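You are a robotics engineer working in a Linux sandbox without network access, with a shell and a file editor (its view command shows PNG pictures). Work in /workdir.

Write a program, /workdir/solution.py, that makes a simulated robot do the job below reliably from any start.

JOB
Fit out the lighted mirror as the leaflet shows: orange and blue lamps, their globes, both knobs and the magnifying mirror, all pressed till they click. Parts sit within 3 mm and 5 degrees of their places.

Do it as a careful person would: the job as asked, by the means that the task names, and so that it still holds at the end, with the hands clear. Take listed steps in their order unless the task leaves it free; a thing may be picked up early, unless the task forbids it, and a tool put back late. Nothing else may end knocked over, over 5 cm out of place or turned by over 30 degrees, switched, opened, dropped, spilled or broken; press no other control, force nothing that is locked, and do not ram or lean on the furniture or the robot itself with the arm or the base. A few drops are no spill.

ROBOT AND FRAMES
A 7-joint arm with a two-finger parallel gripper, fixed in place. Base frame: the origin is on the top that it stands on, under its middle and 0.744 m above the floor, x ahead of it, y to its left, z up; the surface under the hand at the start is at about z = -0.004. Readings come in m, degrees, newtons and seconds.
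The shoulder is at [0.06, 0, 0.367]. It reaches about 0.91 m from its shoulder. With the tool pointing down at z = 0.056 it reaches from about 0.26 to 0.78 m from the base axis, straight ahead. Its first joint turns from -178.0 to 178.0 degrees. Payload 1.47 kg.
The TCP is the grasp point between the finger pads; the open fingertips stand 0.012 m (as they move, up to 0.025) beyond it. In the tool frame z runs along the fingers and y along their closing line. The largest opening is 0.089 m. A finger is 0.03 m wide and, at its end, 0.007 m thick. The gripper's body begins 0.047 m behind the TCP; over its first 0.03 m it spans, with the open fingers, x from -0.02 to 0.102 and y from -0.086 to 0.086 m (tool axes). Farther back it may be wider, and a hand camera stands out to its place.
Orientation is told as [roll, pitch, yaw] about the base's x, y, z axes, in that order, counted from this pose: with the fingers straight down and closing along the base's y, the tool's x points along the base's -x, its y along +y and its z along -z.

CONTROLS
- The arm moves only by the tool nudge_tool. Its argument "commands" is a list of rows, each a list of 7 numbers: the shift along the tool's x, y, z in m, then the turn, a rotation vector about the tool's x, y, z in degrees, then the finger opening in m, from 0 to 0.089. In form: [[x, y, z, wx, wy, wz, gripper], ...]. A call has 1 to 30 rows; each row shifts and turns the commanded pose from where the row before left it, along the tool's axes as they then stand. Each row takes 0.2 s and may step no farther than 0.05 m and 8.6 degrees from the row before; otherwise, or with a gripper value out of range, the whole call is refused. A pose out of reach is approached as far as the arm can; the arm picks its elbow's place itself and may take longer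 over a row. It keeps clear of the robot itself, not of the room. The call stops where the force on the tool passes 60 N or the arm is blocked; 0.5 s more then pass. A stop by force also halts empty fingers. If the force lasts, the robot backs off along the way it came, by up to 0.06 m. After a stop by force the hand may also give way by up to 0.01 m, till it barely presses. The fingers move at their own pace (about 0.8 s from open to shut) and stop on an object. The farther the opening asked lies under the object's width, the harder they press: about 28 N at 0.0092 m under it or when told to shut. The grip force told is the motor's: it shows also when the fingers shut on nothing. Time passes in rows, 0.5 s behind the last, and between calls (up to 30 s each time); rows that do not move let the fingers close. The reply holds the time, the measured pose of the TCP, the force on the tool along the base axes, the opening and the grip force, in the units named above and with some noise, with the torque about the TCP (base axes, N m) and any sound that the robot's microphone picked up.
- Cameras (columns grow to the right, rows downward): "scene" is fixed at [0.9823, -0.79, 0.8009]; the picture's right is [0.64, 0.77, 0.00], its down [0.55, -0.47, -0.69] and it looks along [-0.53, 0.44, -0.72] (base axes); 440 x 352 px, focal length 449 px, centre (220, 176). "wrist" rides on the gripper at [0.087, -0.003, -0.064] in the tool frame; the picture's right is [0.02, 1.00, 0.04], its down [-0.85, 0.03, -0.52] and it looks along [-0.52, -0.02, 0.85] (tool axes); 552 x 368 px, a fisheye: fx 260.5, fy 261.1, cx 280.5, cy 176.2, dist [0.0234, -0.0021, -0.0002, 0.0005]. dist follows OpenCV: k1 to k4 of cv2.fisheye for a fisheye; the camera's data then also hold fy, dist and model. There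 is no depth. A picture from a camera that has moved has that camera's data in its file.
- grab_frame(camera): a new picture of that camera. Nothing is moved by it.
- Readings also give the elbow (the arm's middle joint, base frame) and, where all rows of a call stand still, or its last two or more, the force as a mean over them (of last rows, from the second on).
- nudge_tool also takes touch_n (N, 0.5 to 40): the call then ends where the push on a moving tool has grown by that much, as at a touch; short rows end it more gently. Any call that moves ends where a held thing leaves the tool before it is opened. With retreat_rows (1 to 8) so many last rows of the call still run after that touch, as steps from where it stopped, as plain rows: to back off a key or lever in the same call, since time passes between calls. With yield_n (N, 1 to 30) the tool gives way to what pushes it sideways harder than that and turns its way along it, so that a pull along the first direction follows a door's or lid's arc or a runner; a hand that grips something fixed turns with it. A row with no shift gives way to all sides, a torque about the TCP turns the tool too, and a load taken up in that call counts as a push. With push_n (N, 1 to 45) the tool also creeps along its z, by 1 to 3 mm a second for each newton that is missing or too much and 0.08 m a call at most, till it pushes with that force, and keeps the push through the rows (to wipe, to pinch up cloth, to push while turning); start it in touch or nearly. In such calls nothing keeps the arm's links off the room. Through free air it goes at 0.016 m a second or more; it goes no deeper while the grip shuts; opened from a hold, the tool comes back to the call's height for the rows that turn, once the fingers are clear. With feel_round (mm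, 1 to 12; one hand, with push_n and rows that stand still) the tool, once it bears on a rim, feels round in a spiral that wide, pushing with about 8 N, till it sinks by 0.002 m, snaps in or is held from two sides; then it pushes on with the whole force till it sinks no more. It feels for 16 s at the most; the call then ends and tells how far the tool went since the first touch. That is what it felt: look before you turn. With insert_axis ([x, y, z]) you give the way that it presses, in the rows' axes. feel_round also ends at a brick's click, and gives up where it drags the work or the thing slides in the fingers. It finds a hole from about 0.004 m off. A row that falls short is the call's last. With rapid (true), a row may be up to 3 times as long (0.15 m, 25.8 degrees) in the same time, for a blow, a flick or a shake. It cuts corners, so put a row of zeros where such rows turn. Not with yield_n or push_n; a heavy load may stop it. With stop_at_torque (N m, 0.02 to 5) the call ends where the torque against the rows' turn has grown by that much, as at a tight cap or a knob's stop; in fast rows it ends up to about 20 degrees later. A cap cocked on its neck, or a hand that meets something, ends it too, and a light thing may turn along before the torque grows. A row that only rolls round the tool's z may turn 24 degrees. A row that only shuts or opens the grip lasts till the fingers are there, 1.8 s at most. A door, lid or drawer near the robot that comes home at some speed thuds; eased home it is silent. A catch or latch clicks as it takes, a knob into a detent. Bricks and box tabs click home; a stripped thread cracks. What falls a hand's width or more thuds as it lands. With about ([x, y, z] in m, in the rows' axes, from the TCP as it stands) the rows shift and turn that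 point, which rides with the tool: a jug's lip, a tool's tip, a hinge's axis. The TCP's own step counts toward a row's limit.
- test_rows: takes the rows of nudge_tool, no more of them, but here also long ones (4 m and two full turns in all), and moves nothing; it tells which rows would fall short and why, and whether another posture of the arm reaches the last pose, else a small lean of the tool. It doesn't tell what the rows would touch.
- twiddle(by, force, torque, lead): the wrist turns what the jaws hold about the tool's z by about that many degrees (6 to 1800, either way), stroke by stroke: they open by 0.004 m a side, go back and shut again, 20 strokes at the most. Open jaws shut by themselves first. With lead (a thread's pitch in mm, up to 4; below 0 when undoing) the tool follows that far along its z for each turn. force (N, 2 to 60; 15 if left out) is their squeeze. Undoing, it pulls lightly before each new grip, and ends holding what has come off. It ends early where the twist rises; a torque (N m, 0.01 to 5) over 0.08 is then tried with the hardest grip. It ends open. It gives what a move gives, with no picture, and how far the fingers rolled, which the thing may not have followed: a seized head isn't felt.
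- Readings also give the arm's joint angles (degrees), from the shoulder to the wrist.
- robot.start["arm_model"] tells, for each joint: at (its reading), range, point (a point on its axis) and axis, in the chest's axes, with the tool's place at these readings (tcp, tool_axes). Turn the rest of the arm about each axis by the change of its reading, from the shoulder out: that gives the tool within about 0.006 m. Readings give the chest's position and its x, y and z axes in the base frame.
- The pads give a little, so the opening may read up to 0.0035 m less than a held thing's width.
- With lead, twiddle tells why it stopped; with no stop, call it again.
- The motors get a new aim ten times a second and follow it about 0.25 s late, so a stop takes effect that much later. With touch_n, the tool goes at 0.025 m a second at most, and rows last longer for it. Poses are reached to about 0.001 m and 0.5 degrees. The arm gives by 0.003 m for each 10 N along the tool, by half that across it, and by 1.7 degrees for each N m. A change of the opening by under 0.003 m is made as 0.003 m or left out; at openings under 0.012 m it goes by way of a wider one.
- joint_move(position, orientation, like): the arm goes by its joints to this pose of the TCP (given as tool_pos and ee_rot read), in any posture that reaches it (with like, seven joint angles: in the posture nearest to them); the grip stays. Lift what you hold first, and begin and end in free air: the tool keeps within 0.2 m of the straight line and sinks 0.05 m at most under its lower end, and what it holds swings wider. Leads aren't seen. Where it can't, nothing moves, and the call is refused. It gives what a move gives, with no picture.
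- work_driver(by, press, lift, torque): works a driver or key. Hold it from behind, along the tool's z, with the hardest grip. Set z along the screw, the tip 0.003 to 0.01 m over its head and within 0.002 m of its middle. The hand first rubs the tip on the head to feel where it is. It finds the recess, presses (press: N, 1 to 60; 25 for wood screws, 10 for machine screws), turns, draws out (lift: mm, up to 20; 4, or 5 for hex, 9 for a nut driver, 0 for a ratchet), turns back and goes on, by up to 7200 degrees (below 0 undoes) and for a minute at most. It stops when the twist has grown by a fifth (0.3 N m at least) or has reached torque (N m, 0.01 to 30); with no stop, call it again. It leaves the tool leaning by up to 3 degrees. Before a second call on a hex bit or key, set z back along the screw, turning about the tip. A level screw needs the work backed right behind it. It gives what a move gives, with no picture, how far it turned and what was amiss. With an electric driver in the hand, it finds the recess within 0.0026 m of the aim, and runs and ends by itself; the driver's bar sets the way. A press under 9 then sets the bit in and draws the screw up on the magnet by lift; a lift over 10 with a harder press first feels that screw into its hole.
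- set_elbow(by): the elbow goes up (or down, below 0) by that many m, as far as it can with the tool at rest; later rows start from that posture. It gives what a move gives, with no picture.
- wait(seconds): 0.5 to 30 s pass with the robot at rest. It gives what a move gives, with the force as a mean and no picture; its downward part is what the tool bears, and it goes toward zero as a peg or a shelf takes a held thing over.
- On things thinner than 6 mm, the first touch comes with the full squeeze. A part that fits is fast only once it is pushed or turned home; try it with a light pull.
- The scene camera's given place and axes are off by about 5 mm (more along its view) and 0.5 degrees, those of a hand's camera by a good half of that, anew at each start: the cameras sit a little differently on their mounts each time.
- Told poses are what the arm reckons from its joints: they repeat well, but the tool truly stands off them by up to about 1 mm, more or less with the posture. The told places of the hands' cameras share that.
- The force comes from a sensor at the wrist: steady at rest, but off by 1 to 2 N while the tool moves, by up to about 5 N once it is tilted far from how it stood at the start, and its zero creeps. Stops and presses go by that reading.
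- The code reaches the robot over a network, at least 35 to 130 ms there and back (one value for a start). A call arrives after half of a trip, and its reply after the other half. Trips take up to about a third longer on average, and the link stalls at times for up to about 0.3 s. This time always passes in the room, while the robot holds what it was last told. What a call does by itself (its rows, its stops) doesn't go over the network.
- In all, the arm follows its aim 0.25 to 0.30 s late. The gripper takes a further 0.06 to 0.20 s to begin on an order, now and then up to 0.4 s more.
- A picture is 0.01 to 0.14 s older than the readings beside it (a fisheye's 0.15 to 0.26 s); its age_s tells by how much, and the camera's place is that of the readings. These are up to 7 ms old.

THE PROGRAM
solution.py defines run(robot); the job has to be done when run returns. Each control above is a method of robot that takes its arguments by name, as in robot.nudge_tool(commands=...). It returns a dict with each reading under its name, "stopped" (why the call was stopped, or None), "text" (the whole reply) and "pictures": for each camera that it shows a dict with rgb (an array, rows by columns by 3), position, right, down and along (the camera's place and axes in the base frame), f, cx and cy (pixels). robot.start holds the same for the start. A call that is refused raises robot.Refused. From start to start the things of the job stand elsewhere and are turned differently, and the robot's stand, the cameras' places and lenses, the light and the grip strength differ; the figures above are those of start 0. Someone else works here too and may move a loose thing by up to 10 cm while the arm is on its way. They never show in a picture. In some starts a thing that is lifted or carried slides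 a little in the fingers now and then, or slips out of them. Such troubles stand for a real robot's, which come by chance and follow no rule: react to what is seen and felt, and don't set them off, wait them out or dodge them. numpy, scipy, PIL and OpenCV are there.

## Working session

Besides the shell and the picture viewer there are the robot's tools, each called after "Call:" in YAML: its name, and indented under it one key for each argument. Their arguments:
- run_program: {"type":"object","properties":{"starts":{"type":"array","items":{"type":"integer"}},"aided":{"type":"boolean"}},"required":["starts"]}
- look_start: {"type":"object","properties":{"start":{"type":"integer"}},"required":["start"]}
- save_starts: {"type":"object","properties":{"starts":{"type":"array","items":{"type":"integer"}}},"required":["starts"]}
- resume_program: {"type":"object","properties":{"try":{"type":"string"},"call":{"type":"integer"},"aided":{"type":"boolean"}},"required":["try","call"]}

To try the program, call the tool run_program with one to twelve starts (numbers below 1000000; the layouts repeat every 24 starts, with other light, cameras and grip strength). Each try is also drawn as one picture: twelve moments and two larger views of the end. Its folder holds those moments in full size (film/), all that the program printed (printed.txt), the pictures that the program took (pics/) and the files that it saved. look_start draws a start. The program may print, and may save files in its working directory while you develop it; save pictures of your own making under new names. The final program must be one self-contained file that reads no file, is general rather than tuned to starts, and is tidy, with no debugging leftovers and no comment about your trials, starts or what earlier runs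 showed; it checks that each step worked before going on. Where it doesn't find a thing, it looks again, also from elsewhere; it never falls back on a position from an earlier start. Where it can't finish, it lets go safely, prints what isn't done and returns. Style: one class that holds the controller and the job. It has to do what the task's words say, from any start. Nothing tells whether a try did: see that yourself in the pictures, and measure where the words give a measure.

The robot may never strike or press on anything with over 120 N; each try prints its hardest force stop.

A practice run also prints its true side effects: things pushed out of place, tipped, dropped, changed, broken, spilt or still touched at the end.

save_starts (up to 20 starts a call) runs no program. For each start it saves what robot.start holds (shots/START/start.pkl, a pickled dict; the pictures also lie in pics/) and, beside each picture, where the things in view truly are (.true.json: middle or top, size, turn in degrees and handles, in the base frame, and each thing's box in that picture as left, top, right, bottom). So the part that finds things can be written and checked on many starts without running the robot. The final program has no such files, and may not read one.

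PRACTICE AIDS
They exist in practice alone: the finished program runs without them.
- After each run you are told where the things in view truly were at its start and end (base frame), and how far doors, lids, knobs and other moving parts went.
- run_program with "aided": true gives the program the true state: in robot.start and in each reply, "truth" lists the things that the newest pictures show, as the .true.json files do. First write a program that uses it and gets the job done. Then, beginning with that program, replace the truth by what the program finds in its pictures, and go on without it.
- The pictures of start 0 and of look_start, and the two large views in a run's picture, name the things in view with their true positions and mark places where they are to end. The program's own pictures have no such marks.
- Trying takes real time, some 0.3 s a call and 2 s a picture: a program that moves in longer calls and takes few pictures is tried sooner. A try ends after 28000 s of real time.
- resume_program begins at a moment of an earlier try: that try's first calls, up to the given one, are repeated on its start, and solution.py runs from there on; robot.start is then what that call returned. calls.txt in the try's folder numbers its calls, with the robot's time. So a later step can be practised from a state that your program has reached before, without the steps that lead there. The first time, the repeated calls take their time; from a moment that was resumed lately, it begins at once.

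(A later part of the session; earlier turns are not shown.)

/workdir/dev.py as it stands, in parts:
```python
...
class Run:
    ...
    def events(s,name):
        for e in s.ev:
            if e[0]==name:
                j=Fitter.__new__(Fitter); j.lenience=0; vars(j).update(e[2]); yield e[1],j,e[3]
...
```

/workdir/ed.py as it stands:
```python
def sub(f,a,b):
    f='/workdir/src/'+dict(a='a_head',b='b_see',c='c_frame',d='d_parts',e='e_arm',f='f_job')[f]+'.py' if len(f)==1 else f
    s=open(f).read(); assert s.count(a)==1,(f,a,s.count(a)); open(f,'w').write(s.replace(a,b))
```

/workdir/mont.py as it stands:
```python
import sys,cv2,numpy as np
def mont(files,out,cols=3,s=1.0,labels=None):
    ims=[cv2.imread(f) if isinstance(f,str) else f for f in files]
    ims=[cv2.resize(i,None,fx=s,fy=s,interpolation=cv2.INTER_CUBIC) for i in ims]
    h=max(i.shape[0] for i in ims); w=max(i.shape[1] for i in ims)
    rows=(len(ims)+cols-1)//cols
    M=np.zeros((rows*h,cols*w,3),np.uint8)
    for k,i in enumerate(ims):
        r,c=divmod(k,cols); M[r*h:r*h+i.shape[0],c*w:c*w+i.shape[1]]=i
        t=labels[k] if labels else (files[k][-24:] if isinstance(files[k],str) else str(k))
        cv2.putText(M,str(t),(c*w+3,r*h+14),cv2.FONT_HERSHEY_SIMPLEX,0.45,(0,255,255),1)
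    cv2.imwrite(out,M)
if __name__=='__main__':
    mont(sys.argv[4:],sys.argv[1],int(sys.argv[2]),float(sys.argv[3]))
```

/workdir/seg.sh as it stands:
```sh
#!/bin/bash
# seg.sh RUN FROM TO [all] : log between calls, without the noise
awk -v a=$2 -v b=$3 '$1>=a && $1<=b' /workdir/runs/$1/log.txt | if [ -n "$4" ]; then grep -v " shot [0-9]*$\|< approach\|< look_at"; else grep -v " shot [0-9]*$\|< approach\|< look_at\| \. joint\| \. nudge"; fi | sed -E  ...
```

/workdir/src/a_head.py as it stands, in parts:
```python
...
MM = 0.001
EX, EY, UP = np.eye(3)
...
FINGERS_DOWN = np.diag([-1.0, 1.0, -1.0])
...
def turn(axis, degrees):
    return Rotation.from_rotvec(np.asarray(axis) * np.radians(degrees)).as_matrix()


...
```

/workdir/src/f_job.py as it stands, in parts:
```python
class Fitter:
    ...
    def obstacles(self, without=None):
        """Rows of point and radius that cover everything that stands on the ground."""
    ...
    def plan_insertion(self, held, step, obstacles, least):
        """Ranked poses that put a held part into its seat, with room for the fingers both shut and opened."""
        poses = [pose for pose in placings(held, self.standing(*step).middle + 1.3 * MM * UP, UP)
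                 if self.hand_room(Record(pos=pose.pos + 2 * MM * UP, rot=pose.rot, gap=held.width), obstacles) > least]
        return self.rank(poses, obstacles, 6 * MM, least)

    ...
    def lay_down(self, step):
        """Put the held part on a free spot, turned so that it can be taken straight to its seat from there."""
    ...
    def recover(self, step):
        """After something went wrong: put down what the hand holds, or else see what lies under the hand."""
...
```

```bash
cd /workdir && sed -n 255,315p src/f_job.py; cat src/a_head.py
```

```text
        found = find_parts(shots, grid, allowed, known, self.frame.scale, self.support, self.fixtures(), self.lenience)
        self.parts = found + [part for part in self.parts if norm(level(part.middle - point)) > radius / 2
                              and not any(overlap(part, new, self.frame.scale) for new in found)]
        explained = self.shell(self.fixtures() + found).query(self.cloud)[0] < 0.025
        self.cloud = self.cloud[~explained | (self.cloud[:, 2] > self.table + 0.06)]
        return found

    def wanted(self, kind):
        """The likeliest loose parts of a kind, at most as many as are still to be fitted."""
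        count = sum(step[0] == kind for step in STEPS if step not in self.done)
        return sorted((part for part in self.parts if part.kind == kind), key=lambda part: -part.score)[:count]

    def find_frame(self):
        """Look over the table from high up, place by place, till the frame shows; gives its position and axes."""
        self.nudge(max(0, 0.42 - self.pos[2]) * UP)
        for reach, bearing in product((0.52, 0.62, 0.42), (-30, -55, -5, 20, 45)):
            with suppress(RuntimeError):
                shots = self.look_at(turn(UP, bearing) @ EX * reach, 0.55, [], [bearing + 180], pitch=22)
                pos, rot, score = match_frame(shots[0], 0.03)
                if score > 0.65:
                    return pos, rot
        raise RuntimeError("the mirror frame isn't to be found")

    def survey(self):
        """Find the frame and the things round it, calibrate the camera, and take stock of the parts."""
        pos, rot = self.find_frame()
        self.frame = Record(pos=pos, rot=rot, scale=1)
        triples = [self.look_at(self.seat(spot, 0), 0.52, [(0, 0.045), (0.045, -0.045)], pitch=22)
                   for spot in ((250, 230), (0, 300), (-300, 260))]
        self.map_room(triples)
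        shots = [triple[0] for triple in triples]
        for yaw, pitch in ((180, 20), (290, 5), (180, -10), (70, 35)):
            shots += self.look_at(pos, 0.27, [], heading(pos) + yaw + np.array([0, -20, 20, -50, 50]), pitch)
        self.frame.pos, self.frame.rot, _ = fit(shots[3:], lambda eye: frame_edges(eye, []), pos, rot, 1,
                                                motions(5 * np.eye(3), [2 * UP]))
        face = self.seat((0, 80), 0)
        for doubt in (25 * MM, 4 * MM):
            face[2] += self.feel_top(face, doubt)
            if not self.stopped:
                raise RuntimeError("the mirror frame isn't under the fingers")
            self.nudge(HOVER * UP)
        self.mount, self.frame = calibrate(shots, self.frame, face[2])
        triples = [[remount(shot, self.mount) for shot in triple] for triple in triples]
        self.map_room(triples)
        for spot in NEAR:
            with suppress(RuntimeError):
                triples.append(self.look_at(self.seat(spot, -THICKNESS), 0.3, [(0, 0.04), (0.04, -0.04)]))
        self.mat = find_mat([triple[0] for triple in triples], self.frame)
        self.map_room(triples)
        self.scan(sum(triples[3:], []), self.seat((0, 50), 0), 0.55)

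    def search(self, point, pitch=5):
        with suppress(RuntimeError):
            self.scan(self.look_at(self.grounded(point), 0.27, AROUND, pitch=pitch), point, 0.2)

    def inspect(self, part):
        """A part as measured from close by and the shots of it, or None if no view shows it."""
        for pitch in np.roll(PITCHES, -self.failures(part)):
            with suppress(RuntimeError):
                shots = self.look_at(part.middle, 0.175, AROUND, pitch=pitch)
                self.parts = [other for other in self.parts if other is not part] + [part]
"""Fit out the lighted mirror: lamps, globes, knobs and the magnifying mirror."""
from contextlib import suppress
from functools import lru_cache
from itertools import product
from types import SimpleNamespace as Record

import cv2
import numpy as np
from scipy import ndimage
from scipy.optimize import least_squares
from scipy.spatial import cKDTree
from scipy.spatial.transform import Rotation

MM = 0.001
EX, EY, UP = np.eye(3)
LATTICE = np.array(list(product(np.linspace(-1, 1, 4), repeat=3)))
FINGERS_DOWN = np.diag([-1.0, 1.0, -1.0])
WIDE_OPEN = 0.089
HOVER = 0.05
CAMERA, GAZE = np.array([0.087, -0.003, -0.064]), np.array([-0.375, 0, 0.927])
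PEDESTAL, PEDESTAL_TOP, POST = (-200, 150, -145, 290), 0.115, (-0.145, 0.18)

# How the red, green and blue of a material stand out from grey surroundings.
TINTS = dict(air=(0, 0, 0), glass=(0, 0, 0), steel=(0, 0, 0), white=(0.15, 0.15, 0.15),
             brass=(0.5, 0.4, -0.9), orange=(0.9, 0, -0.9), blue=(-0.9, 0, 0.9), red=(0.9, -0.5, -0.4),
             slate=(-0.25, -0.2, 0.05), black=(-0.3, -0.2, -0.15))

# Round things as stacks of tubes: (from, to, inner radius, outer radius, material), in mm at unit scale.
LAMP_FOOT = [(0, 9.7, 0, 4.6, "steel"), (9.7, 16.2, 0, 7.2, "white")]
SHAPES = {
    "orange lamp": LAMP_FOOT + [(16.2, 31.8, 0, 6.8, "orange"), (31.8, 34.8, 0, 4.8, "orange")],
    "blue lamp": LAMP_FOOT + [(16.2, 31.8, 0, 6.8, "blue"), (31.8, 34.8, 0, 4.8, "blue")],
    "globe": [(0, 10.4, 11.5, 14, "brass")],
    "red knob": [(0, 15.6, 0, 11.3, "red")],
    "black knob": [(0, 15.6, 0, 11.3, "black")],
    "magnifier": [(0, 12.2, 0, 9.5, "brass"), (12.2, 20.7, 0, 23, "brass"), (20.7, 20.8, 0, 20.6, "glass")],
    "socket": [(0, 1.5, 0, 15.8, "brass"), (1.5, 9.4, 0, 10.9, "brass"), (9.4, 9.7, 5.35, 10.3, "slate"),
               (9.4, 9.6, 0, 5.35, "black")],
    "pin": [(0, 11, 0, 2.6, "brass")],
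}
BALL_AT, BALL_RADIUS, BALL_TINT = 23, 16.8, (-0.8, 0.3, 1.2)

# Length and greatest radius of the things that lie about.
SIZES = {"orange lamp": (34.8, 7.2), "blue lamp": (34.8, 7.2), "globe": (42, 18.3), "red knob": (16, 11.6),
         "black knob": (16, 11.6), "magnifier": (21, 23), "holder": (12, 7.8), "socket": (9.7, 10.9), "pin": (12, 3)}

# The tilts at which a part tends to come to rest, each with a handicap for how unlikely it is.
LEANING = 0.075
RESTS = dict(lamp={0: 0.1, 65: LEANING, 90: 0, 115: LEANING}, magnifier={0: 0, 44: 0, 90: 0, 180: 0},
             globe={0: -0.04, 80: 0.01, 91: 0, 135: LEANING, 180: 0}, knob={0: -0.04, 90: 0})

# Where along a part the pads may take it, best first, and how far below that point they reach, in mm.
GRIPS = dict(lamp=((27, 30, 23, 17), (7, 4)), globe=((23, 28), (11, 6)), knob=((10, 14), (7, 4)),
             magnifier=((16.5,), (9, 3)))

# The spots that give things away from above, plainest first: kind, material, inner and outer radius,
# the spot's place along the thing's axis, the least likeness that is worth a fit, and the least score of that fit.
SPOTS = [("red knob", "red", 0, 11, 8, 0.4, 0.86), ("orange lamp", "orange", 0, 8, 25, 0.45, 0.6),
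         ("blue lamp", "blue", 0, 8, 25, 0.45, 0.6), ("magnifier", "brass", 19, 23, 16, 0.22, 0.68),
         ("globe", "brass", 11, 14, 5, 0.12, 0.66), ("black knob", "black", 0, 11, 8, 0.3, 0.76),
         ("globe", "brass", 0, 9, 6, 0.35, 0.66), ("magnifier", "brass", 0, 18, 15, 0.3, 0.68)]

# Bounds on log(red / green) and log(green / blue) in the middle of a full spot.
HUES = dict(red=((0.45, -0.4), (2, 0.35)), orange=((0.1, 0.34), (0.8, 2)), blue=((-1.2, -0.8), (-0.2, -0.07)),
            black=((-0.22, -0.3), (0.19, 0.1)), brass=((-0.05, 0.18), (0.32, 1)))

# The mirror frame, from the middle of its face: x to the right, y toward its top, in mm at unit scale.
BORDER, GLASS = (-134.5, 134.5, -120, 120), (-76, 76, -68.5, 61.5)
THICKNESS = 24.8
WARM = [(-106, 91.5), (106, 91.5), (-106, -43.1), (106, -43.1)]
COOL = [(-35.5, 91.5), (35.5, 91.5), (-106, 24.2), (106, 24.2)]
DIMMER, TONE, SWIVEL = (-81.4, -90.4), (-18.8, -90.5), (58.4, -94.8)

# The mat that the kit lies on, from its middle.
MAT, MAT_THICKNESS = (-327.5, 327.5, -158.5, 158.5), 8
HOLDERS = list(product((192.6, 240.4, 288), (-119, -66, -13)))[:-1]

# Where the table is looked at, in the frame's axes, and the camera's shifts between the shots of one place.
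NEAR = [(x * way, y) for way, y in ((1, -130), (-1, 40), (1, 210)) for x in range(-360, 361, 180)]
EVERYWHERE = list(product(range(-600, 601, 200), (-200, 0, 200)))
AROUND = [(0, 0.11), (-0.05, -0.055)]

# The hand's pitch for a first, second and third look: steep views suffer from sheen, slanted ones from cover.
PITCHES = (-2, 15, -14)

# The leaflet's steps: part, seat, and the height of the part's foot over the face when it is home.
STEPS = ([("orange lamp", seat, 0) for seat in WARM] + [("blue lamp", seat, 0) for seat in COOL]
         + [("globe", seat, 2) for seat in sorted(WARM + COOL, reverse=True)]
         + [("red knob", TONE, 0), ("black knob", DIMMER, 0), ("magnifier", SWIVEL, 0)])


def unit(v):
    return v / (np.linalg.norm(v, axis=-1, keepdims=True) + 1e-12)


def norm(v):
    return np.linalg.norm(v, axis=-1)


def level(v):
    """The horizontal part of a vector."""
    return v * [1, 1, 0]


def turn(axis, degrees):
    return Rotation.from_rotvec(np.asarray(axis) * np.radians(degrees)).as_matrix()


def heading(v):
    return np.degrees(np.arctan2(v[1], v[0]))


def within(xy, box, margin=0):
    return ((xy[..., :2] + margin > box[::2]) & (xy[..., :2] - margin < box[1::2])).all(-1)


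def perimeter(box):
    """Points all round a rectangle."""
    corners = np.take(box, [(0, 2), (0, 3), (1, 3), (1, 2)])
    return np.concatenate(np.linspace(corners, np.roll(corners, 1, 0), 40))


def tool(yaw, pitch):
    """Tool axes: the wrist leans toward the heading yaw by pitch, which lifts the camera on the far side."""
    return turn(UP, yaw) @ turn(EY, pitch) @ FINGERS_DOWN


def fingertip(gap):
    """How far the fingertips stand beyond the TCP at this opening."""
    return MM * np.interp(gap / MM, [0, 15, 30, 45, 60, 75, 89], [24.3, 25, 24.7, 23.6, 20.8, 17, 12.2])


@lru_cache(maxsize=None)
def hand_boxes(gap):
    """Middles and half sizes, in tool axes, of the boxes that make up the hand; the pads come first."""
    y, z = gap / MM / 2, fingertip(gap) / MM
    finger = [(-15, 15, y, y + 7, z - 42, z), (-9, 9, y + 7, y + 14, z - 52, z - 10),
              (-13, 13, y, y + 30, z - 70, z - 46), (-15, 15, 0, min(y + 52, 86), -95, z - 62)]
    boxes = [(a, b, side * c, side * d, e, f) for a, b, c, d, e, f in finger for side in (1, -1)]
    boxes += [(-22, 30, -54, 54, -100, -47), (-40, 40, -54, 54, -170, -90), (-60, -35, -25, 25, -123, -86),
              (30, 100, -8, 8, -105, -76), (82, 106, -16, 16, -85, -57), (100, 118, -16, 16, -95, -72)]
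    ends = np.array(boxes).reshape(-1, 3, 2) * MM
    return ends.mean(2), np.ptp(ends, axis=2) / 2
```

```bash
cd /workdir && cat src/e_arm.py; grep -n "Trouble\|no clear" runs/049_start114/log.txt | head -30 | cut -c1-140; cat hook.py
```

```text
def arm_model(start):
    """The arm's joints in the base frame, with limits that keep off the stops and off a straight elbow."""
    model, axes, origin = start["arm_model"], np.array(start["chest axes"]), np.array(start["chest position"])
    low, high = np.transpose(model["range"]) + [[6], [-6]]
    low[3] = 35
    return Record(at=np.array(model["at"]), points=model["point"] @ axes + origin, axes=unit(model["axis"] @ axes),
                  tcp=model["tcp"] @ axes + origin, rot=(model["tool_axes"] @ axes).T, low=low, high=high)


def forward(arm, joints):
    """TCP, tool axes, and the joints' points and axes, for rows of joint angles."""
    rot, shift, points, axes = np.tile(np.eye(3), (len(joints), 1, 1)), 0, [], []
    for point, axis, angles in zip(arm.points, arm.axes, (joints - arm.at).T):
        points.append(rot @ point + shift)
        axes.append(rot @ axis)
        rot = rot @ turn(axis, angles[:, None])
        shift = points[-1] - rot @ point
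    return rot @ arm.tcp + shift, rot @ arm.rot, np.stack(points, 1), np.stack(axes, 1)


def inverse(arm, pos, rot, joints):
    """Joint angles near the given ones for a batch of poses, and whether each pose is reached."""
    for _ in range(30):
        tcp, tool_rot, points, axes = forward(arm, joints)
        error = np.c_[pos - tcp, 0.3 * Rotation.from_matrix(rot @ tool_rot.transpose(0, 2, 1)).as_rotvec()]
        motion = np.concatenate([np.cross(axes, tcp[:, None] - points), 0.3 * axes], 2)
        ease = np.where((joints > arm.low) & (joints < arm.high), [1, 1, 0.2, 1, 1, 1, 1], 0.01)[..., None]
        normal = motion.transpose(0, 2, 1) @ (ease * motion) + 2e-4 * np.eye(6)
        step = np.degrees(ease * motion @ np.linalg.solve(normal, error[..., None]))[..., 0]
        joints = (joints + step / np.maximum(1, abs(step).max(1, keepdims=True) / 20)).clip(arm.low, arm.high)
    return joints, norm(error) < MM


def postures(arm, pos, rot):
    """Elbow-up joint angles for a batch of poses, and whether each pose is reached."""
    seeds = np.tile([0.0, 10, 0, 120, 0, 50, 0], (len(pos), 1))
    seeds[:, 0] = heading((pos - arm.points[0]).T)
    seeds[:, 6] = (seeds[:, 0] - heading(rot[:, :, 1].T) + 90) % 360 - 180
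    joints, reached = inverse(arm, pos, rot, seeds)
    seeds[:, 6] = -170 * np.sign(seeds[:, 6])
    others, also = inverse(arm, pos, rot, seeds)
    return np.where(reached[:, None], joints, others), reached | also


@lru_cache(maxsize=None)
def cylinder(length, radius):
    rings = [(s, radius) for s in np.linspace(-length / 2, length / 2, int(length / 6) + 2)]
    return np.array([(r * np.cos(angle), r * np.sin(angle), s)
                     for s, r in rings + [(-length / 2, radius / 2), (length / 2, radius / 2)]
                     for angle in np.linspace(0, 2 * np.pi, int(r) + 5, endpoint=False)])


def surface(part, scale):
    """Points on the cylinder round a part."""
    return part.middle + cylinder(*SIZES[part.kind]) @ axes_along(part.axis).T * scale * MM


def hand_distance(pose, obstacles):
    """The least distance of the hand from obstacles, which are rows of point and radius."""
    middles, halves = hand_boxes(pose.gap)
    local = (obstacles[:, :3] - pose.pos) @ pose.rot
    near = (abs(local - [0.03, 0, -0.075]) < [0.125, 0.12, 0.135]).all(1)
    apart = np.maximum.reduce([abs(local[near, i, None] - middles[:, i]) - halves[:, i] for i in range(3)])
    apart[:, 4:] -= 2 * MM
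    return (apart - obstacles[near, 3:]).min(initial=0.02)


def grasps(part, scale, ground):
    """Poses of the hand that pinch a part, each with a cost and with how the part then sits in the hand."""
    length, radius = np.multiply(SIZES[part.kind], scale * MM)
    spots, depths = GRIPS[part.kind.split()[-1]]
    lines = [turn(part.axis, angle) @ axes_along(part.axis)[:, 1] for angle in np.arange(14) * 180 / 14]
    holds = [(line, 2 * radius, spot * scale * MM - length / 2, 4 * abs(line[2]) + 0.3 * rank)
             for line, (rank, spot) in product(lines, enumerate(spots[:1] if abs(part.axis[2]) > 0.9 else spots))
             if abs(line[2]) < 0.45]
    if abs(part.axis[2]) < 0.6:
        holds.append((part.axis, length, 0, 1.5))
        holds += [(turn(UP, skew) @ unit(level(part.axis)), 1.03 * length, -3 * MM, 7)
                  for skew in (-60, -30, 30, 60) if part.kind == "globe"]
    for (line, width, along, cost), side, pitch, depth, margin in product(
            holds, (1, -1), (0, 15, -15, -25, 30, 42, 50, 55), depths, (6, 3)):
        down = unit(line[2] * line - UP)
        rot = np.c_[np.cross(side * line, down), side * line, down] @ turn(EY, pitch)
        point, gap = part.middle + along * part.axis, width + 2 * margin * MM
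        room = (point[2] - ground - 0.6 * MM - (gap / 2 + 7 * MM) * abs(line[2])) / -down[2]
        reach, slope = min(depth * MM, room), abs(np.sin(np.radians(pitch))) + 1e-9
        if reach > 2 * MM:
            edge = min(30 * MM, reach / slope) / 2
            pinch = np.array([np.sign(pitch) * (edge - 15 * MM), 0,
                              fingertip(width) - (reach - slope * edge) / np.cos(np.radians(pitch))])
            held = Record(kind=part.kind, middle=pinch - along * part.axis @ rot, axis=part.axis @ rot, width=width)
            yield Record(pos=point - rot @ pinch, rot=rot, gap=gap, held=held,
                         cost=cost + (pitch / 50) ** 2 + 2 * (1 - reach / MM / depths[0]) + (margin < 6))


def fit_to_set(held):
    """Whether a part is held foot outward and, if it is a slim lamp, deep enough between the pads."""
    points = held.middle + np.linspace(-8, 14, 23)[:, None] * MM * held.axis
    depth = np.minimum(15 * MM - abs(points[:, 0]), fingertip(held.width) - points[:, 2]).max()
    return held.axis[2] < -0.35 and (depth > 1.7 * MM or "lamp" not in held.kind)


def placings(held, middle, axis):
    """Poses of the hand that bring a held part to a place."""
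    for angle in range(0, 360, 15):
        rot = turn(axis, angle) @ axes_along(axis) @ axes_along(held.axis).T
        if rot[2, 2] < -0.35:
            yield Record(pos=middle - rot @ held.middle, rot=rot, gap=held.width + 8 * MM, cost=5 * abs(rot[2, 1]))


def in_room(held, pos, rot):
    """Where a held part is when the hand has this pose."""
    return Record(kind=held.kind, middle=pos + rot @ held.middle, axis=rot @ held.axis, score=1)
1962:1196 3050       ! approach no clear pose is in reach
1963:1196 3050      ! hover_over no clear pose is in reach
1964:1196 3050     ! set_in no clear pose is in reach
1965:1196 3050    ! find_catch no clear pose is in reach
1966:1196 3050   ! fasten no clear pose is in reach
2084:1265 3225       ! approach no clear pose is in reach
2085:1265 3225      ! hover_over no clear pose is in reach
2086:1265 3225     ! set_in no clear pose is in reach
2087:1265 3225    ! find_catch no clear pose is in reach
2088:1265 3225   ! fasten no clear pose is in reach
2210:1338 3397       ! approach no clear pose is in reach
2211:1338 3397      ! hover_over no clear pose is in reach
2212:1338 3397     ! set_in no clear pose is in reach
2213:1338 3397    ! find_catch no clear pose is in reach
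2214:1338 3397   ! fasten no clear pose is in reach
2332:1407 3558       ! approach no clear pose is in reach
2333:1407 3558      ! hover_over no clear pose is in reach
2334:1407 3558     ! set_in no clear pose is in reach
2335:1407 3558    ! find_catch no clear pose is in reach
2336:1407 3558   ! fasten no clear pose is in reach
2453:1475 3718       ! approach no clear pose is in reach
2454:1475 3718      ! hover_over no clear pose is in reach
2455:1475 3718     ! set_in no clear pose is in reach
2456:1475 3718    ! find_catch no clear pose is in reach
2457:1475 3718   ! fasten no clear pose is in reach
2575:1544 3873       ! approach no clear pose is in reach
2576:1544 3873      ! hover_over no clear pose is in reach
2577:1544 3873     ! set_in no clear pose is in reach
2578:1544 3873    ! find_catch no clear pose is in reach
2579:1544 3873   ! fasten no clear pose is in reach


# ======== development logging (not part of the final program)
import pickle as _pk, time as _time, traceback as _tb, copy as _copy
np.set_printoptions(precision=1,suppress=True,linewidth=200)
_LOG=open('log.txt','w'); _T0=_time.time(); _SH=[]; _EV=[]; _N=[0]; _D=[0]
def LOG(*a): print('%4d %4d'%(_N[0],_time.time()-_T0),' '*_D[0],*a,file=_LOG,flush=True)
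def _fmt(x):
    if isinstance(x,Record):
        if hasattr(x,'kind'): return '%s@%s ax%s s%.2f l%.2f'%(x.kind,(x.middle*1e3).round(1),(x.axis*100).round().astype(int),getattr(x,'score',0),getattr(x,'like',0))
        if hasattr(x,'rgb'): return 'shot%d'%x.n
        if hasattr(x,'cost'): return 'pose%s yaw%d pitch%d roll%d gap%d cost%.1f room%.1f'%((x.pos*1e3).round(1),heading(x.rot[:,1])-90,np.degrees(np.arcsin(x.rot[2,0])),np.degrees(np.arcsin(x.rot[2,1])),x.gap*1e3,x.cost,x.room*1e3)
        return 'rec'
    if isinstance(x,np.ndarray): return str(x*1e3) if x.shape==(3,) else 'arr'
    if isinstance(x,(list,tuple)): return '['+', '.join(map(_fmt,x[:3 if len(x)<4 else 1]))+('..%d]'%len(x) if len(x)>3 else ']')
    return '%.4g'%x if isinstance(x,float) else str(x)[:60]
class _Spy:
    def __init__(s,r): s.r=r; s.start=r.start; s.Refused=r.Refused
    def __getattr__(s,n):
        def f(**k):
            try: o=getattr(s.r,n)(**k)
            except s.Refused as e: LOG('REFUSED',n,str(e)[:200],np.array(k.get('like',0))); raise
            _N[0]+=1
            if n=='grab_frame': s.last=o
            elif n!='wait' or o.get('heard'):
                extra=[l[:160] for l in o['text'].split('\n') if not l.startswith(('clock','tool_pos','ee_rot','ft_force','torque','finger_','joint angles','elbow','joints allow','chest','mean')) and 'as much as was asked' not in l]
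                dq=np.array(o['joint angles'])-k.get('like',o['joint angles'])
                LOG('.',n[:5],np.array(o['tool_pos'])*1e3,'F',np.array(o['ft_force']),'g%.1f'%(o['finger_gap']*1e3),np.array(o['joint angles']).astype(int) if n=='joint_move' else '','DQ%d'%abs(dq).max() if abs(dq).max()>15 else '','STOP' if o['stopped'] else '',*extra)
            return o
        return f
def _wrap(name):
    f=getattr(Fitter,name)
    def g(self,*a,**k):
        LOG('>',name,*map(_fmt,a)); _D[0]+=1
        if name in ('pick','fit_next','fasten','set_in','lay_down','scan','secure'):
            _EV.append((name,_N[0],_copy.deepcopy({n:v for n,v in vars(self).items() if n!='robot'}),[[getattr(s,"n",s) for s in x] if isinstance(x,list) else x for x in a]))
        try: r=f(self,*a,**k)
        except Exception as e: _D[0]-=1; LOG('!',name,e); raise
        _D[0]-=1
        if name=='scan':
            for p in r: LOG('  ',_fmt(p))
        elif name=='look_in_hand' and hasattr(self,'seen'): LOG('< inhand',self.held.kind,(self.seen[0]-self.held.middle)*1e3,np.degrees(np.cross(self.held.axis,self.seen[1])),'%.2f'%self.seen[2])
        elif name=='survey': LOG('< frame',self.frame.pos*1e3,'%.1f %.3f'%(heading(self.frame.rot[:,0]),self.frame.scale),self.mount*1e3)
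        elif r is not None: LOG('<',name,_fmt(r))
        return r
    setattr(Fitter,name,g)
for _n in 'survey look_at approach scan locate pick take lay_down hover_over set_in find_catch fasten feel_top press secure recover fit_next check_frame map_room'.split():
    if hasattr(Fitter,_n): _wrap(_n)
_shoot=Fitter.shoot
def _sh(self):
    s=_shoot(self); s.n=_N[0]; o=self.robot.last
    c={k:v for k,v in o['pictures']['wrist'].items() if k!='rgb'}; c.update(p=self.pos,R=self.rot,gap=round(self.gap,3),n=s.n,truth=o.get('truth')); _SH.append(c); LOG('shot',s.n); return s
Fitter.shoot=_sh
_fit=fit
def fit(shots,ef,pos,rot,scale,spread,*a,**k):
    r=_fit(shots,ef,pos,rot,scale,spread,*a,**k); st=_tb.extract_stack(limit=3)
    if st[1].name=='fit_frame' or st[0].name=='pick': LOG('fit',st[1].name,(r[0]-pos)*1e3,'%.1fdeg'%np.degrees(Rotation.from_matrix(r[1]@rot.T).magnitude()),'s%.2f'%r[2])
    return r
def run(robot):
    try: Fitter(_Spy(robot)).run()
    except Exception: print(_tb.format_exc()[-900:])
    finally: _pk.dump((_SH,_EV),open('log.pkl','wb')); print('calls',_N[0],'secs',int(_time.time()-_T0))
```

```bash
cd /workdir && ./seg.sh 049_start114 1160 1270 | grep -v "^[0-9]* *[a-z ]*@" | head -90
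```

```text
1160 > approach [pose[ 469.4 -295.6 218.6] yaw90 pitch5 roll0 gap89 cost5.3 room20.0..161]
1163 fit fit_frame [0.2 0.3 0. ] 0.0deg s0.92
1163 > pick [globe, [106, 24.2], 2]
1163 > locate globe
1163 > look_at [ 341.7 -549.3 16.7] 0.175 [[0, 0.11], [-0.05, -0.055]]
1163 > approach [pose[ 386.1 -522.2 115.6] yaw-240 pitch-2 roll0 gap89 cost5.3 room20.0..107]
1173 > scan [shot1167, shot1170, shot1173] [ 341.7 -549.3 16.7] 0.11
1173 < locate [globe@[ 340.4 -545.5 15.8] ax[100 3 -2] s0.87 l0.00, [shot1167, shot1170, shot1173]]
1174 > approach [pose[ 348.2 -545.3 33.1] yaw-178 pitch-24 roll0 gap48 cost0.6 room11.8]
1177 fit fit_part [ 0.4 -0.3 -0.6] 0.0deg s0.67
1177 fit fit_part [ 0.3 -0.1 0. ] 0.0deg s0.83
1177 > take [ 348.6 -545.4 33.1] arr globe@[ 0.2 0. 19. ] ax[ 91 0 -41] s0.00 l0.00
1182 < take True
1182 < pick True
1182 > fasten [[globe, [106, 24.2], 2], [globe, [-106, 91.5], 2]]
1182 > find_catch [[globe, [106, 24.2], 2], [globe, [-106, 91.5], 2]]
1182 > set_in [globe, [106, 24.2], 2]
1182 > hover_over [globe, [106, 24.2], 2]
1182 > approach [pose[ 433.1 -175.6 53.8] yaw90 pitch66 roll0 gap44 cost1.5 room7.6, pose[ 428.3 -176.2 53.8] yaw-255 pitch66 roll0 gap44 cost2.3 room
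1191 fit fit_frame [-0.3 -0.8 0. ] 0.1deg s0.92
1191 < hover_over pose[ 433.1 -175.6 53.8] yaw90 pitch66 roll0 gap44 cost1.5 room7.6
1194 < set_in 0.0002666
1196 > set_in [globe, [-106, 91.5], 2]
1196 > hover_over [globe, [-106, 91.5], 2]
1196 > approach []
1196 ! approach no clear pose is in reach
1196 ! hover_over no clear pose is in reach
1196 ! set_in no clear pose is in reach
1196 ! find_catch no clear pose is in reach
1196 ! fasten no clear pose is in reach
1196 > recover [globe, [106, 24.2], 2]
1197 > lay_down [globe, [106, 24.2], 2]
1197 > approach [pose[ 424.3 -499. 34.3] yaw-180 pitch-23 roll0 gap44 cost1.1 room3.8, pose[ 424.3 -499. 34.3] yaw-180 pitch-23 roll0 gap44 cost1.1 ro
1208 > check_frame
1208 > look_at [ 472.6 -294.4 22.2] 0.28 []
1209 > approach [pose[ 473.5 -297.4 218.6] yaw-180 pitch5 roll0 gap89 cost5.3 room20.0..161]
1213 fit fit_frame [-0.2 -0.1 0. ] 0.1deg s0.94
1213 > secure
1213 > feel_top [ 432.8 -194.2 65.9] 0.005
1214 > approach [pose[ 432.8 -194.2 90.2] yaw-165 pitch0 roll0 gap0 cost0.4 room9.1..24]
1218 < feel_top -0.004854
1218 ! secure the part isn't in its seat
1218 > recover [globe, [106, 24.2], 2]
1219 > look_at [ 432.1 -194.2 22.2] 0.27 [[0, 0.11], [-0.05, -0.055]]
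1220 > approach [pose[ 484.4 -180.9 209. ] yaw-240 pitch5 roll0 gap89 cost5.2 room20.0..146]
1230 > scan [shot1224, shot1227, shot1230] [ 432.1 -194.2 122.4] 0.2
1230 > check_frame
1230 > look_at [ 472.4 -294.5 22.2] 0.28 []
1230 > approach [pose[ 470.2 -296.8 218.6] yaw-240 pitch5 roll0 gap89 cost5.2 room20.0..161]
1233 fit fit_frame [ 0.1 -0.4 0. ] 0.0deg s0.92
1233 > pick [globe, [106, 24.2], 2]
1233 > locate globe
1233 > look_at [ 416.9 -499.2 15.7] 0.175 [[0, 0.11], [-0.05, -0.055]]
1233 > approach [pose[ 461.3 -472.1 114.6] yaw-240 pitch-2 roll0 gap89 cost5.2 room20.0..155]
1242 > scan [shot1236, shot1239, shot1242] [ 416.9 -499.2 15.7] 0.11
1242 < locate [globe@[ 416.8 -498.7 15.8] ax[100 3 -2] s0.87 l0.00, [shot1236, shot1239, shot1242]]
1243 > approach [pose[ 420.5 -498.6 38.1] yaw-178 pitch-24 roll0 gap48 cost1.5 room4.1]
1246 fit fit_part [ 0. -0.2 -0. ] 0.0deg s0.64
1246 fit fit_part [0.1 0. 0. ] 0.0deg s0.82
1246 > take [ 420.6 -498.5 38.1] arr globe@[ 6.1 -0. 21.7] ax[ 91 0 -41] s0.00 l0.00
1251 < take True
1251 < pick True
1251 > fasten [[globe, [106, 24.2], 2], [globe, [-106, 91.5], 2]]
1251 > find_catch [[globe, [106, 24.2], 2], [globe, [-106, 91.5], 2]]
1251 > set_in [globe, [106, 24.2], 2]
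1251 > hover_over [globe, [106, 24.2], 2]
1251 > approach [pose[ 433. -173. 49.9] yaw90 pitch66 roll0 gap44 cost2.2 room4.9..5]
1260 fit fit_frame [-0.3 -0.6 0. ] 0.0deg s0.90
1260 < hover_over pose[ 433. -173. 49.9] yaw90 pitch66 roll0 gap44 cost2.2 room4.9
1263 < set_in 0.0007333
1265 > set_in [globe, [-106, 91.5], 2]
1265 > hover_over [globe, [-106, 91.5], 2]
1265 > approach []
1265 ! approach no clear pose is in reach
1265 ! hover_over no clear pose is in reach
1265 ! set_in no clear pose is in reach
1265 ! find_catch no clear pose is in reach
1265 ! fasten no clear pose is in reach
1265 > recover [globe, [106, 24.2], 2]
1266 > lay_down [globe, [106, 24.2], 2]
1266 > approach [pose[ 420.3 -499. 37.3] yaw-180 pitch-23 roll0 gap44 cost0.9 room5.7, pose[ 420.3 -499. 37.3] yaw-180 pitch-23 roll0 gap44 cost0.9 ro
```

```bash
cd /workdir && ./seg.sh 049_start114 1580 1820 | grep -v "^[0-9]* *[a-z ]*@" | head -90
```

```text
1581 fit fit_frame [0. 0.2 0. ] 0.1deg s0.93
1581 > pick [globe, [106, 24.2], 2]
1581 > locate globe
1581 > look_at [ 416.4 -499.3 15.8] 0.175 [[0, 0.11], [-0.05, -0.055]]
1581 > approach [pose[ 460.8 -472.2 114.7] yaw-240 pitch-2 roll0 gap89 cost5.2 room20.0..155]
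1590 > scan [shot1584, shot1587, shot1590] [ 416.4 -499.3 15.8] 0.11
1590 < locate [globe@[ 416.4 -498.5 15.8] ax[100 2 -2] s0.85 l0.00, [shot1584, shot1587, shot1590]]
1591 > approach [pose[ 420.1 -498.4 38.1] yaw-178 pitch-24 roll0 gap48 cost1.8 room3.7]
1594 fit fit_part [ 0. -0.4 -0. ] 0.0deg s0.64
1594 fit fit_part [ 0. -0.1 0. ] 0.0deg s0.81
1594 > take [ 420.1 -498.5 38.1] arr globe@[ 6.1 -0. 21.7] ax[ 91 0 -41] s0.00 l0.00
1599 < take True
1599 < pick True
1599 > fasten [[globe, [106, 24.2], 2], [globe, [-106, 91.5], 2]]
1599 > find_catch [[globe, [106, 24.2], 2], [globe, [-106, 91.5], 2]]
1599 > set_in [globe, [106, 24.2], 2]
1599 > hover_over [globe, [106, 24.2], 2]
1599 > approach [pose[ 433.2 -171.1 49.9] yaw90 pitch66 roll0 gap44 cost3.0 room3.8..11]
1608 fit fit_frame [ 0.1 -0.9 0. ] 0.1deg s0.91
1608 < hover_over pose[ 433.2 -171.1 49.9] yaw90 pitch66 roll0 gap44 cost3.0 room3.8
1611 < set_in 0.0005904
1613 > set_in [globe, [-106, 91.5], 2]
1613 > hover_over [globe, [-106, 91.5], 2]
1613 > approach [pose[ 414.6 -395.7 49.9] yaw45 pitch66 roll0 gap44 cost13.1 room-12.6, pose[ 409.8 -392. 49.9] yaw59 pitch66 roll0 gap44 cost13.2 roo
1618 fit fit_frame [-0.4 -1. 0. ] 0.0deg s0.64
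1618 < hover_over pose[ 414.6 -395.7 49.9] yaw45 pitch66 roll0 gap44 cost13.1 room-12.6
1666 ! set_in the part doesn't go into its seat
1666 ! find_catch the part doesn't go into its seat
1666 ! fasten the part doesn't go into its seat
1666 > recover [globe, [106, 24.2], 2]
1667 > lay_down [globe, [106, 24.2], 2]
1667 > approach [pose[ 420.4 -499. 38.7] yaw-180 pitch-23 roll0 gap44 cost0.6 room6.1, pose[ 420.4 -499. 38.7] yaw-180 pitch-23 roll0 gap44 cost0.6 ro
1677 > check_frame
1677 > look_at [ 472.5 -294.5 22.2] 0.28 []
1678 > approach [pose[ 473.4 -297.5 218.6] yaw-180 pitch5 roll0 gap89 cost5.3 room20.0..161]
1682 fit fit_frame [ 0.4 -0.4 0. ] 0.1deg s0.94
1682 > secure
1682 > feel_top [ 398.9 -412.4 65.9] 0.005
1683 > approach [pose[ 398.9 -412.4 90.2] yaw-195 pitch0 roll0 gap0 cost0.4 room9.1..24]
1686 < feel_top -0.004954
1686 ! secure the part isn't in its seat
1686 > recover [globe, [106, 24.2], 2]
1687 > look_at [ 398.7 -412.5 22.2] 0.27 [[0, 0.11], [-0.05, -0.055]]
1688 > approach [pose[ 437.4 -374.8 209. ] yaw-210 pitch5 roll0 gap89 cost5.1 room20.0..155]
1697 > scan [shot1691, shot1694, shot1697] [ 398.7 -412.5 122. ] 0.2
1697 > check_frame
1697 > look_at [ 472.9 -294.9 22.2] 0.28 []
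1697 > approach [pose[ 473.8 -297.9 218.6] yaw-180 pitch5 roll0 gap89 cost5.1 room20.0..160]
1700 fit fit_frame [-0.2 0.3 0. ] 0.0deg s0.94
1700 > pick [globe, [106, 24.2], 2]
1700 > locate globe
1700 > look_at [ 416.6 -499.2 15.8] 0.175 [[0, 0.11], [-0.05, -0.055]]
1700 > approach [pose[ 415.3 -447.2 114.7] yaw-180 pitch-2 roll0 gap89 cost5.2 room20.0..155]
1710 > scan [shot1704, shot1707, shot1710] [ 416.6 -499.2 15.8] 0.11
1710 < locate [globe@[ 417.5 -499.5 15.8] ax[100 -2 -2] s0.80 l0.00, [shot1704, shot1707, shot1710]]
1711 > approach [pose[ 425.3 -499.7 33.1] yaw-181 pitch-24 roll0 gap42 cost1.5 room5.1]
1714 fit fit_part [-0.3 0.1 0.4] 0.0deg s0.61
1714 fit fit_part [0. 0.1 0. ] 0.0deg s0.76
1714 > take [ 425.3 -499.6 33.1] arr globe@[ 0.2 0. 19. ] ax[ 91 0 -41] s0.00 l0.00
1719 < take True
1719 < pick True
1719 > fasten [[globe, [106, 24.2], 2], [globe, [-106, 91.5], 2]]
1719 > find_catch [[globe, [106, 24.2], 2], [globe, [-106, 91.5], 2]]
1719 > set_in [globe, [106, 24.2], 2]
1719 > hover_over [globe, [106, 24.2], 2]
1719 > approach [pose[ 433.2 -177.4 54.1] yaw90 pitch66 roll0 gap44 cost1.6 room6.2..18]
1728 fit fit_frame [-0.1 -0.8 0. ] 0.0deg s0.91
1728 < hover_over pose[ 433.2 -177.4 54.1] yaw90 pitch66 roll0 gap44 cost1.6 room6.2
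1731 < set_in 0.001447
1733 > set_in [globe, [-106, 91.5], 2]
1733 > hover_over [globe, [-106, 91.5], 2]
1733 > approach [pose[ 410.8 -400.2 54.1] yaw45 pitch66 roll0 gap44 cost12.8 room-12.2..7]
1736 fit fit_frame [-0.5 -0.5 0. ] 0.1deg s0.68
1736 < hover_over pose[ 410.8 -400.2 54.1] yaw45 pitch66 roll0 gap44 cost12.8 room-12.2
1807 ! set_in the part doesn't go into its seat
1807 ! find_catch the part doesn't go into its seat
1807 ! fasten the part doesn't go into its seat
1807 > recover [globe, [106, 24.2], 2]
1808 > lay_down [globe, [106, 24.2], 2]
1808 > approach [pose[ 424.5 -499. 32.7] yaw-180 pitch-23 roll0 gap44 cost1.0 room3.6, pose[ 424.5 -499. 32.7] yaw-180 pitch-23 roll0 gap44 cost1.0 ro
1817 ! fit_next the globe couldn't be fitted
```

```bash
cd /workdir && cat dev.py | head -60; cat t73.py | head -30; nproc
```

```text
import glob,pickle,time,sys
for _f in sorted(glob.glob('/workdir/src/*.py')): exec(compile(open(_f).read(),_f,'exec'))
from mont import mont
np.set_printoptions(precision=2,suppress=True,linewidth=190)
ST=(0,1,3,5,8,9,12,13,15,18,22,23)
def load(f,err=None):
    c=pickle.load(open(f,'rb')); s=make_shot(c,c['p'],c['R'],c.get('gap',.089)); s.raw=c
    return s if err is None else remount(s,err)
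def truth(st): return pickle.load(open(f'runs/008_start{st}/start.pkl','rb'))['truth']
def draw(sh,ef,pos,rot,scale,half=.03,n=240,mid=None,marks=True):
    E=ef((sh.pos-pos)@rot/(scale*MM)); P=pos+E[:,:3]*scale*MM@rot.T
    C=(P.max(0)+P.min(0))/2 if mid is None else mid
    z=unit(C-sh.pos); x=unit(np.cross(sh.axes[:,1],z)); y=np.cross(z,x); g=np.linspace(-half,half,n); A,B=np.meshgrid(g,g)
    im=cv2.remap(sh.raw['rgb'][...,::-1].copy(),project(sh,C+A[...,None]*x+B[...,None]*y).astype('f4'),None,cv2.INTER_CUBIC)
    D=P-sh.pos; D=D*(norm(C-sh.pos)/(D@z))[:,None]
    if marks:
        for a,b in zip(D@x,D@y): cv2.circle(im,(int(round((a/half+1)*(n-1)/2)),int(round((b/half+1)*(n-1)/2))),1,(0,255,0),-1)
    return im
class Run:
    def __init__(s,name):
        s.dir=glob.glob(f'/workdir/runs/{name}*')[0] if '_' not in name else f'/workdir/runs/{name}'
        SH,s.ev=pickle.load(open(s.dir+'/log.pkl','rb')); fs=sorted(glob.glob(s.dir+'/pics/*_wrist.png'),key=lambda f:int(f.split('/')[-1].split('_')[0]))[1:]
        s.sh={c['n']:dict(c,file=f) for c,f in zip(SH,fs)}; s.mount=s.ev[-1][2]['mount'] if s.ev else np.zeros(6)
    def shot(s,n):
        c=dict(s.sh[n]); c['rgb']=cv2.imread(c['file'])[...,::-1].copy(); q=remount(make_shot(c,c['p'],c['R'],c['gap']),s.mount); q.raw=c; q.n=n; return q
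    def after(s,n): return s.shot(min(k for k in s.sh if k>n))
    def events(s,name):
        for e in s.ev:
            if e[0]==name:
                j=Fitter.__new__(Fitter); j.lenience=0; vars(j).update(e[2]); yield e[1],j,e[3]
COL={'orange lamp':(0,128,255),'blue lamp':(255,0,0),'black knob':(0,0,0),'globe':(0,255,0),'red knob':(0,0,255),'magnifier':(255,0,255)}
def mapview(r,j,step=.002,upto=135):
    S=[r.shot(k) for k in list(r.sh)[::2] if k<upto]; F=j.frame
    g=level(F.pos)+(plane(0,.58,step)[:,int(.33/step):int(1.0/step)]@F.rot.T).transpose(1,0,2)[::-1]
    im=(mosaic(S,g)*.85).astype('u1')[...,::-1].copy(); px=lambda p:tuple((((p-g[0,0])@F.rot)[:2]*[1,-1]/step).astype(int).tolist())
    for p in j.cloud: cv2.circle(im,px(p),1+int(p[2]>.06),cv2.applyColorMap(np.uint8([[np.clip(p[2]/.3*255,0,255)]]),cv2.COLORMAP_JET)[0,0].tolist(),-1)
    if j.mat: cv2.polylines(im,[np.array([px(j.mat.pos+j.mat.rot@[MAT[a],MAT[b],0]*MM*F.scale) for a,b in ((0,2),(0,3),(1,3),(1,2))])],True,(0,255,255))
    for p in j.parts: cv2.circle(im,px(p.middle),int(.02/step),COL[p.kind]); cv2.line(im,px(p.middle+p.axis*.02),px(p.middle+p.axis*.035),COL[p.kind])
    return im
def crops(r,shots,c,k=4,half=.032,n=130):
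    c=np.array(c)*MM; S=best_shots([r.shot(i) for i in shots],c,k); ims=[draw(s,edges_of('globe'),c,np.eye(3),1,half,n,c,False) for s in S]
    return ims+[np.zeros((n,n,3),'u1')]*(k-len(ims))
from dev import *
import os,re
R=[]
for d in sorted(glob.glob('runs/03[23569]_*')+glob.glob('runs/04[36]_*')):
    if not os.path.exists(d+'/log.pkl'): continue
    SH,EV=pickle.load(open(d+'/log.pkl','rb')); L=open(d+'/log.txt').read().split('\n'); sh={c['n']:c for c in SH}
    for k,l in enumerate(L):
        if '. joint' in l: q0=np.array(re.findall(r'\[([^\]]*)\]',l)[2].split(),float); q0+=.5*np.sign(q0)
        if '> take [' in l or '< hover_over' in l:
            n=int(l.split()[0])
            e=[e for e in EV if e[1]<=n][-1]; j=Fitter.__new__(Fitter); vars(j).update(e[2]); p=np.array(re.findall(r'\[([^\]]*)\]',l)[0].split(),float)*MM
            q,ok=inverse(j.arm,p[None],forward(j.arm,q0[None])[1],q0[None]); ob=j.obstacles()
            tcp,rot,P,A=forward(j.arm,q); w,el=P[:,5],P[:,3]
            M=np.r_[[w-.045*A[:,5]],np.linspace(w,el,6),np.linspace(w,el,6)[2:]-.065*A[:,3]][:,0]
            dd,i=cKDTree(ob[:,:3]).query(M); D=np.minimum(dd-ob[i,3],M[:,2]-j.ground(M,30))
            R.append((D,ob[i],d[5:].replace('start',''),n,'take' if 'take' in l else 'set',any('leant' in x for x in L[k:k+22]),q[0]))
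pickle.dump(R,open('d3.pkl','wb'))
R.sort(key=lambda r:r[0][7:].min())
for k,r in enumerate(R):
    if k<22 or r[5]:
        D=(r[0]*1e3).astype(int); print(*r[2:5],'LEAN'*r[5],D[0],D[1:7],D[7:],r[6][1:4].astype(int))
2
```

```bash
cd /workdir && cat > t80.py <<'E'
from dev import *
import os,re
tot=0;bad=0;T=0
for d in sorted(glob.glob('runs/04[89]_*')):
    r=Run(d[5:]); L=open(d+'/log.txt').read().split('\n'); out=[]
    for n,j,a in r.events('fasten'):
        steps=[tuple(s) for s in a[0]]
        if steps[0][0]!='globe': continue
        t=time.time(); ob=j.obstacles()
        ok=[len(j.plan_insertion(j.held,s,ob,-MM)) for s in steps]; T+=time.time()-t
        tot+=1; bad+=not all(ok)
        out.append('%d:%s'%(np.degrees(np.arccos(-j.held.axis[2])),''.join('x' if not o else '.' for o in ok)))
    print(d[5:],*out)
print(tot,bad,T/tot)
E
timeout 560 python3 t80.py
```

```text
048_start55 0:........ 0:....... 15:...... 0:..... 15:.... 25:... 42:.. 0:.
048_start56 0:........ 15:....... 0:...... 0:..... 25:.... 15:... 15:.. 15:.
048_start57 0:........ 0:....... 0:...... 0:..... 15:.... 15:... 25:.. 15:.
048_start58 0:........ 0:....... 0:...... 0:..... 15:.... 15:... 30:.. 15:.
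048_start59 0:........ 0:....... 0:...... 15:..... 0:.... 0:... 42:.. 30:.
048_start62 0:........ 0:....... 0:...... 15:..... 15:.... 42:... 30:.. 25:.
048_start63 0:........ 0:....... 0:...... 0:..... 15:.... 30:... 0:.. 25:.
048_start65 0:........ 15:....... 0:...... 15:..... 15:.... 30:... 0:.. 15:.
049_start114 0:........ 0:....... 0:...... 15:..... 0:.... 30:... 66:.x 66:.x 66:.x 66:.x 66:.x 66:.x 66:.x 66:.x
049_start67 0:........ 0:....... 0:...... 15:..... 0:.... 30:... 15:.. 0:.
049_start68 0:........ 0:....... 0:...... 15:..... 15:.... 0:... 42:.. 15:.
049_start69 0:........ 0:....... 0:...... 15:..... 15:.... 0:... 42:.. 15:.
049_start72 0:........ 0:....... 0:...... 0:..... 15:.... 30:... 25:.. 41:.
049_start73 0:........ 0:....... 0:...... 0:..... 15:.... 0:... 42:.. 15:.
049_start84 15:........ 0:....... 15:...... 0:..... 30:.... 15:... 15:.. 66:.
049_start85 15:........ 0:....... 66:....x. 0:..... 25:.... 30:... 15:.. 66:.
134 9 0.2905956969332339
```

```bash
cd /workdir && cp -r src src_v6 && cat > e24.py <<'E'
from ed import sub
sub('f','''        rests = [] if "lamp" in kind else [(UP, 0), (UP, 7 * MM)]
        rests += [(turn(UP, yaw) @ turn(EY, tilt) @ UP, drop) for (tilt, drop), yaw in product(
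            ((44 if kind == "magnifier" else 90, 0), (95, 7 * MM), (115, 0)), range(0, 360, 30))]
        rests.append((FINGERS_DOWN @ self.held.axis, 7 * MM))
        choices = []
        for spot, (axis, drop) in product(spots[np.argsort(-merit)[:24:4]], rests):
''','''        upright = [] if "lamp" in kind else [(UP, 0), (UP, 7 * MM)]
        tilted = [(turn(UP, yaw) @ turn(EY, tilt) @ UP, drop) for (tilt, drop), yaw in product(
            ((44 if kind == "magnifier" else 90, 0), (95, 7 * MM), (115, 0)), range(0, 360, 30))]
        tilted.append((FINGERS_DOWN @ self.held.axis, 7 * MM))
        spots, choices = spots[np.argsort(-merit)[:24:4]], []
        for spot, (axis, drop) in (*product(spots, upright), *product(spots, tilted)):
''')
sub('f','''        obstacles, kind = self.obstacles(), self.held.kind
''','''        obstacles, kind, self.entered = self.obstacles(), self.held.kind, None
''')
sub('f','''    def recover(self, step):
        """After something went wrong: put down what the hand holds, or else see what lies under the hand."""
''','''    def recover(self, steps):
        """After something went wrong: put down what the hand holds, or else see what lies under the hand.

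        The seat that the hold suited least is moved to the front of the steps, so that the next hold suits it."""
''')
sub('f','''                if self.held:
                    self.lay_down(step)
''','''                if self.held:
                    steps.sort(key=lambda step: len(self.plan_insertion(self.held, step, self.obstacles(), MM)))
                    self.lay_down(steps[0])
''')
sub('f','self.recover(steps[0])','self.recover(steps)')
E
python3 e24.py && cat > t81.py <<'E'
from dev import *
class Stop(Exception): pass
for name in ('049_start114','049_start85','049_start84'):
  r=Run(name)
  for n,j,a in r.events('fasten'):
    steps=[tuple(s) for s in a[0]]
    if steps[0][0]!='globe' or j.held.axis[2]<-.5 or n>1300 and '114' in name: continue
    steps.sort(key=lambda step: len(j.plan_insertion(j.held, step, j.obstacles(), MM)))
    def ap(ch):
        p=ch[0]; print(name,n,steps[0],len(ch),(p.pos*1e3).round(),(p.rot@j.held.axis).round(2),p.room*1e3,p.cost); raise Stop
    j.approach=ap; t=time.time()
    try: j.lay_down(steps[0])
    except Stop: print(time.time()-t)
E
timeout 560 python3 t81.py
```

```text
049_start114 1182 ('globe', (-106, 91.5), 2) 2 [ 349. -549.   34.] [1. 0. 0.] 12.462891145050476 0.019722338947182304
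2.1117019653320312
049_start114 1251 ('globe', (-106, 91.5), 2) 3 [ 423. -502.   37.] [0.87 0.5  0.  ] 8.159110854234292 1.4252746333230764
3.135416030883789
049_start85 818 ('globe', (-106, 91.5), 2) 2 [ 422. -117.   30.] [0. 0. 1.] 6.82395332125966 1.0445311574252205
1.0651683807373047
049_start85 1159 ('globe', (106, 24.2), 2) 2 [425. -95.  32.] [0. 0. 1.] 4.731417980551519 1.13267238111529
1.242915391921997
049_start84 1240 ('globe', (106, 24.2), 2) 2 [ 367. -102.   31.] [0. 0. 1.] 9.573709422146152 1.2278987428603647
1.4200661182403564
```

```bash
cd /workdir && cat x7.py | head -30; sed -n 1160,1165p runs/049_start114/calls.txt | cut -c1-120
```

```text
STEPS[:]=STEPS[8:11]
def _move(self,part,spot,axes):
    part=self.inspect(part)[0]; ob=self.obstacles(without=part)
    for pose in sorted(self.plan_grasps(part,2*MM),key=lambda p:p.cost-8*p.held.axis[2]):
        P=[q for ax in axes for q in self.rank(placings(pose.held,self.grounded(spot)+rest_height('globe',ax,self.frame.scale)*UP,ax),ob,4*MM,MM)[:1]]
        if P: break
    self.grip(pose.gap); self.approach([pose]); self.take(pose.pos,pose.rot,pose.held); self.parts=[p for p in self.parts if p is not part]
    pose=self.approach(P); self.lower(pose.pos-2*MM*UP,pose.rot,10*MM); part=self.release(pose.gap); self.parts.append(part); return part
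_fn=Fitter.fit_next
def _f2(self):
    try:
        G=[p for p in self.parts if p.kind=='globe']; part=max(G,key=lambda p:min(sorted(norm(p.middle-q.middle) for q in G)[1],.09)-.15*norm(p.middle-self.seat((-240,0),0))); spot=part.middle
        part=_move(self,part,spot,[turn(UP,y)@EX for y in range(0,360,45)])
        self.search(spot); part=min((p for p in self.parts if p.kind=='globe'),key=lambda p:norm(p.middle-spot))
        ob=cKDTree(np.array([p.middle for p in self.parts if p is not part]))
        to=max((self.seat((x,y),0) for x in ((-200,),(-160,),(-158,))[len(self.done)] for y in (-90,-45,0,45)),key=lambda s:ob.query(s)[0])
        part=_move(self,part,to,[-UP]); self.parts=[p for p in self.parts if p.kind!='globe' or norm(p.middle-to)>.03]; self.search(to)
        LOG('FLIPPED',to*1e3)
    except Exception as e: print('inj',e); self.recover(STEPS[0])
    return _fn(self)
Fitter.fit_next=_f2
Fitter.wanted=lambda self,kind:[p for p in self.parts if p.kind==kind and p.axis[2]<.7] or [p for p in self.parts if p.kind==kind]
1160 1840.0 s nudge_tool
1161 1842.1 s joint_move
1162 1843.2 s wait
1163 1843.3 s grab_frame
1164 1845.9 s joint_move
1165 1848.1 s joint_move
```

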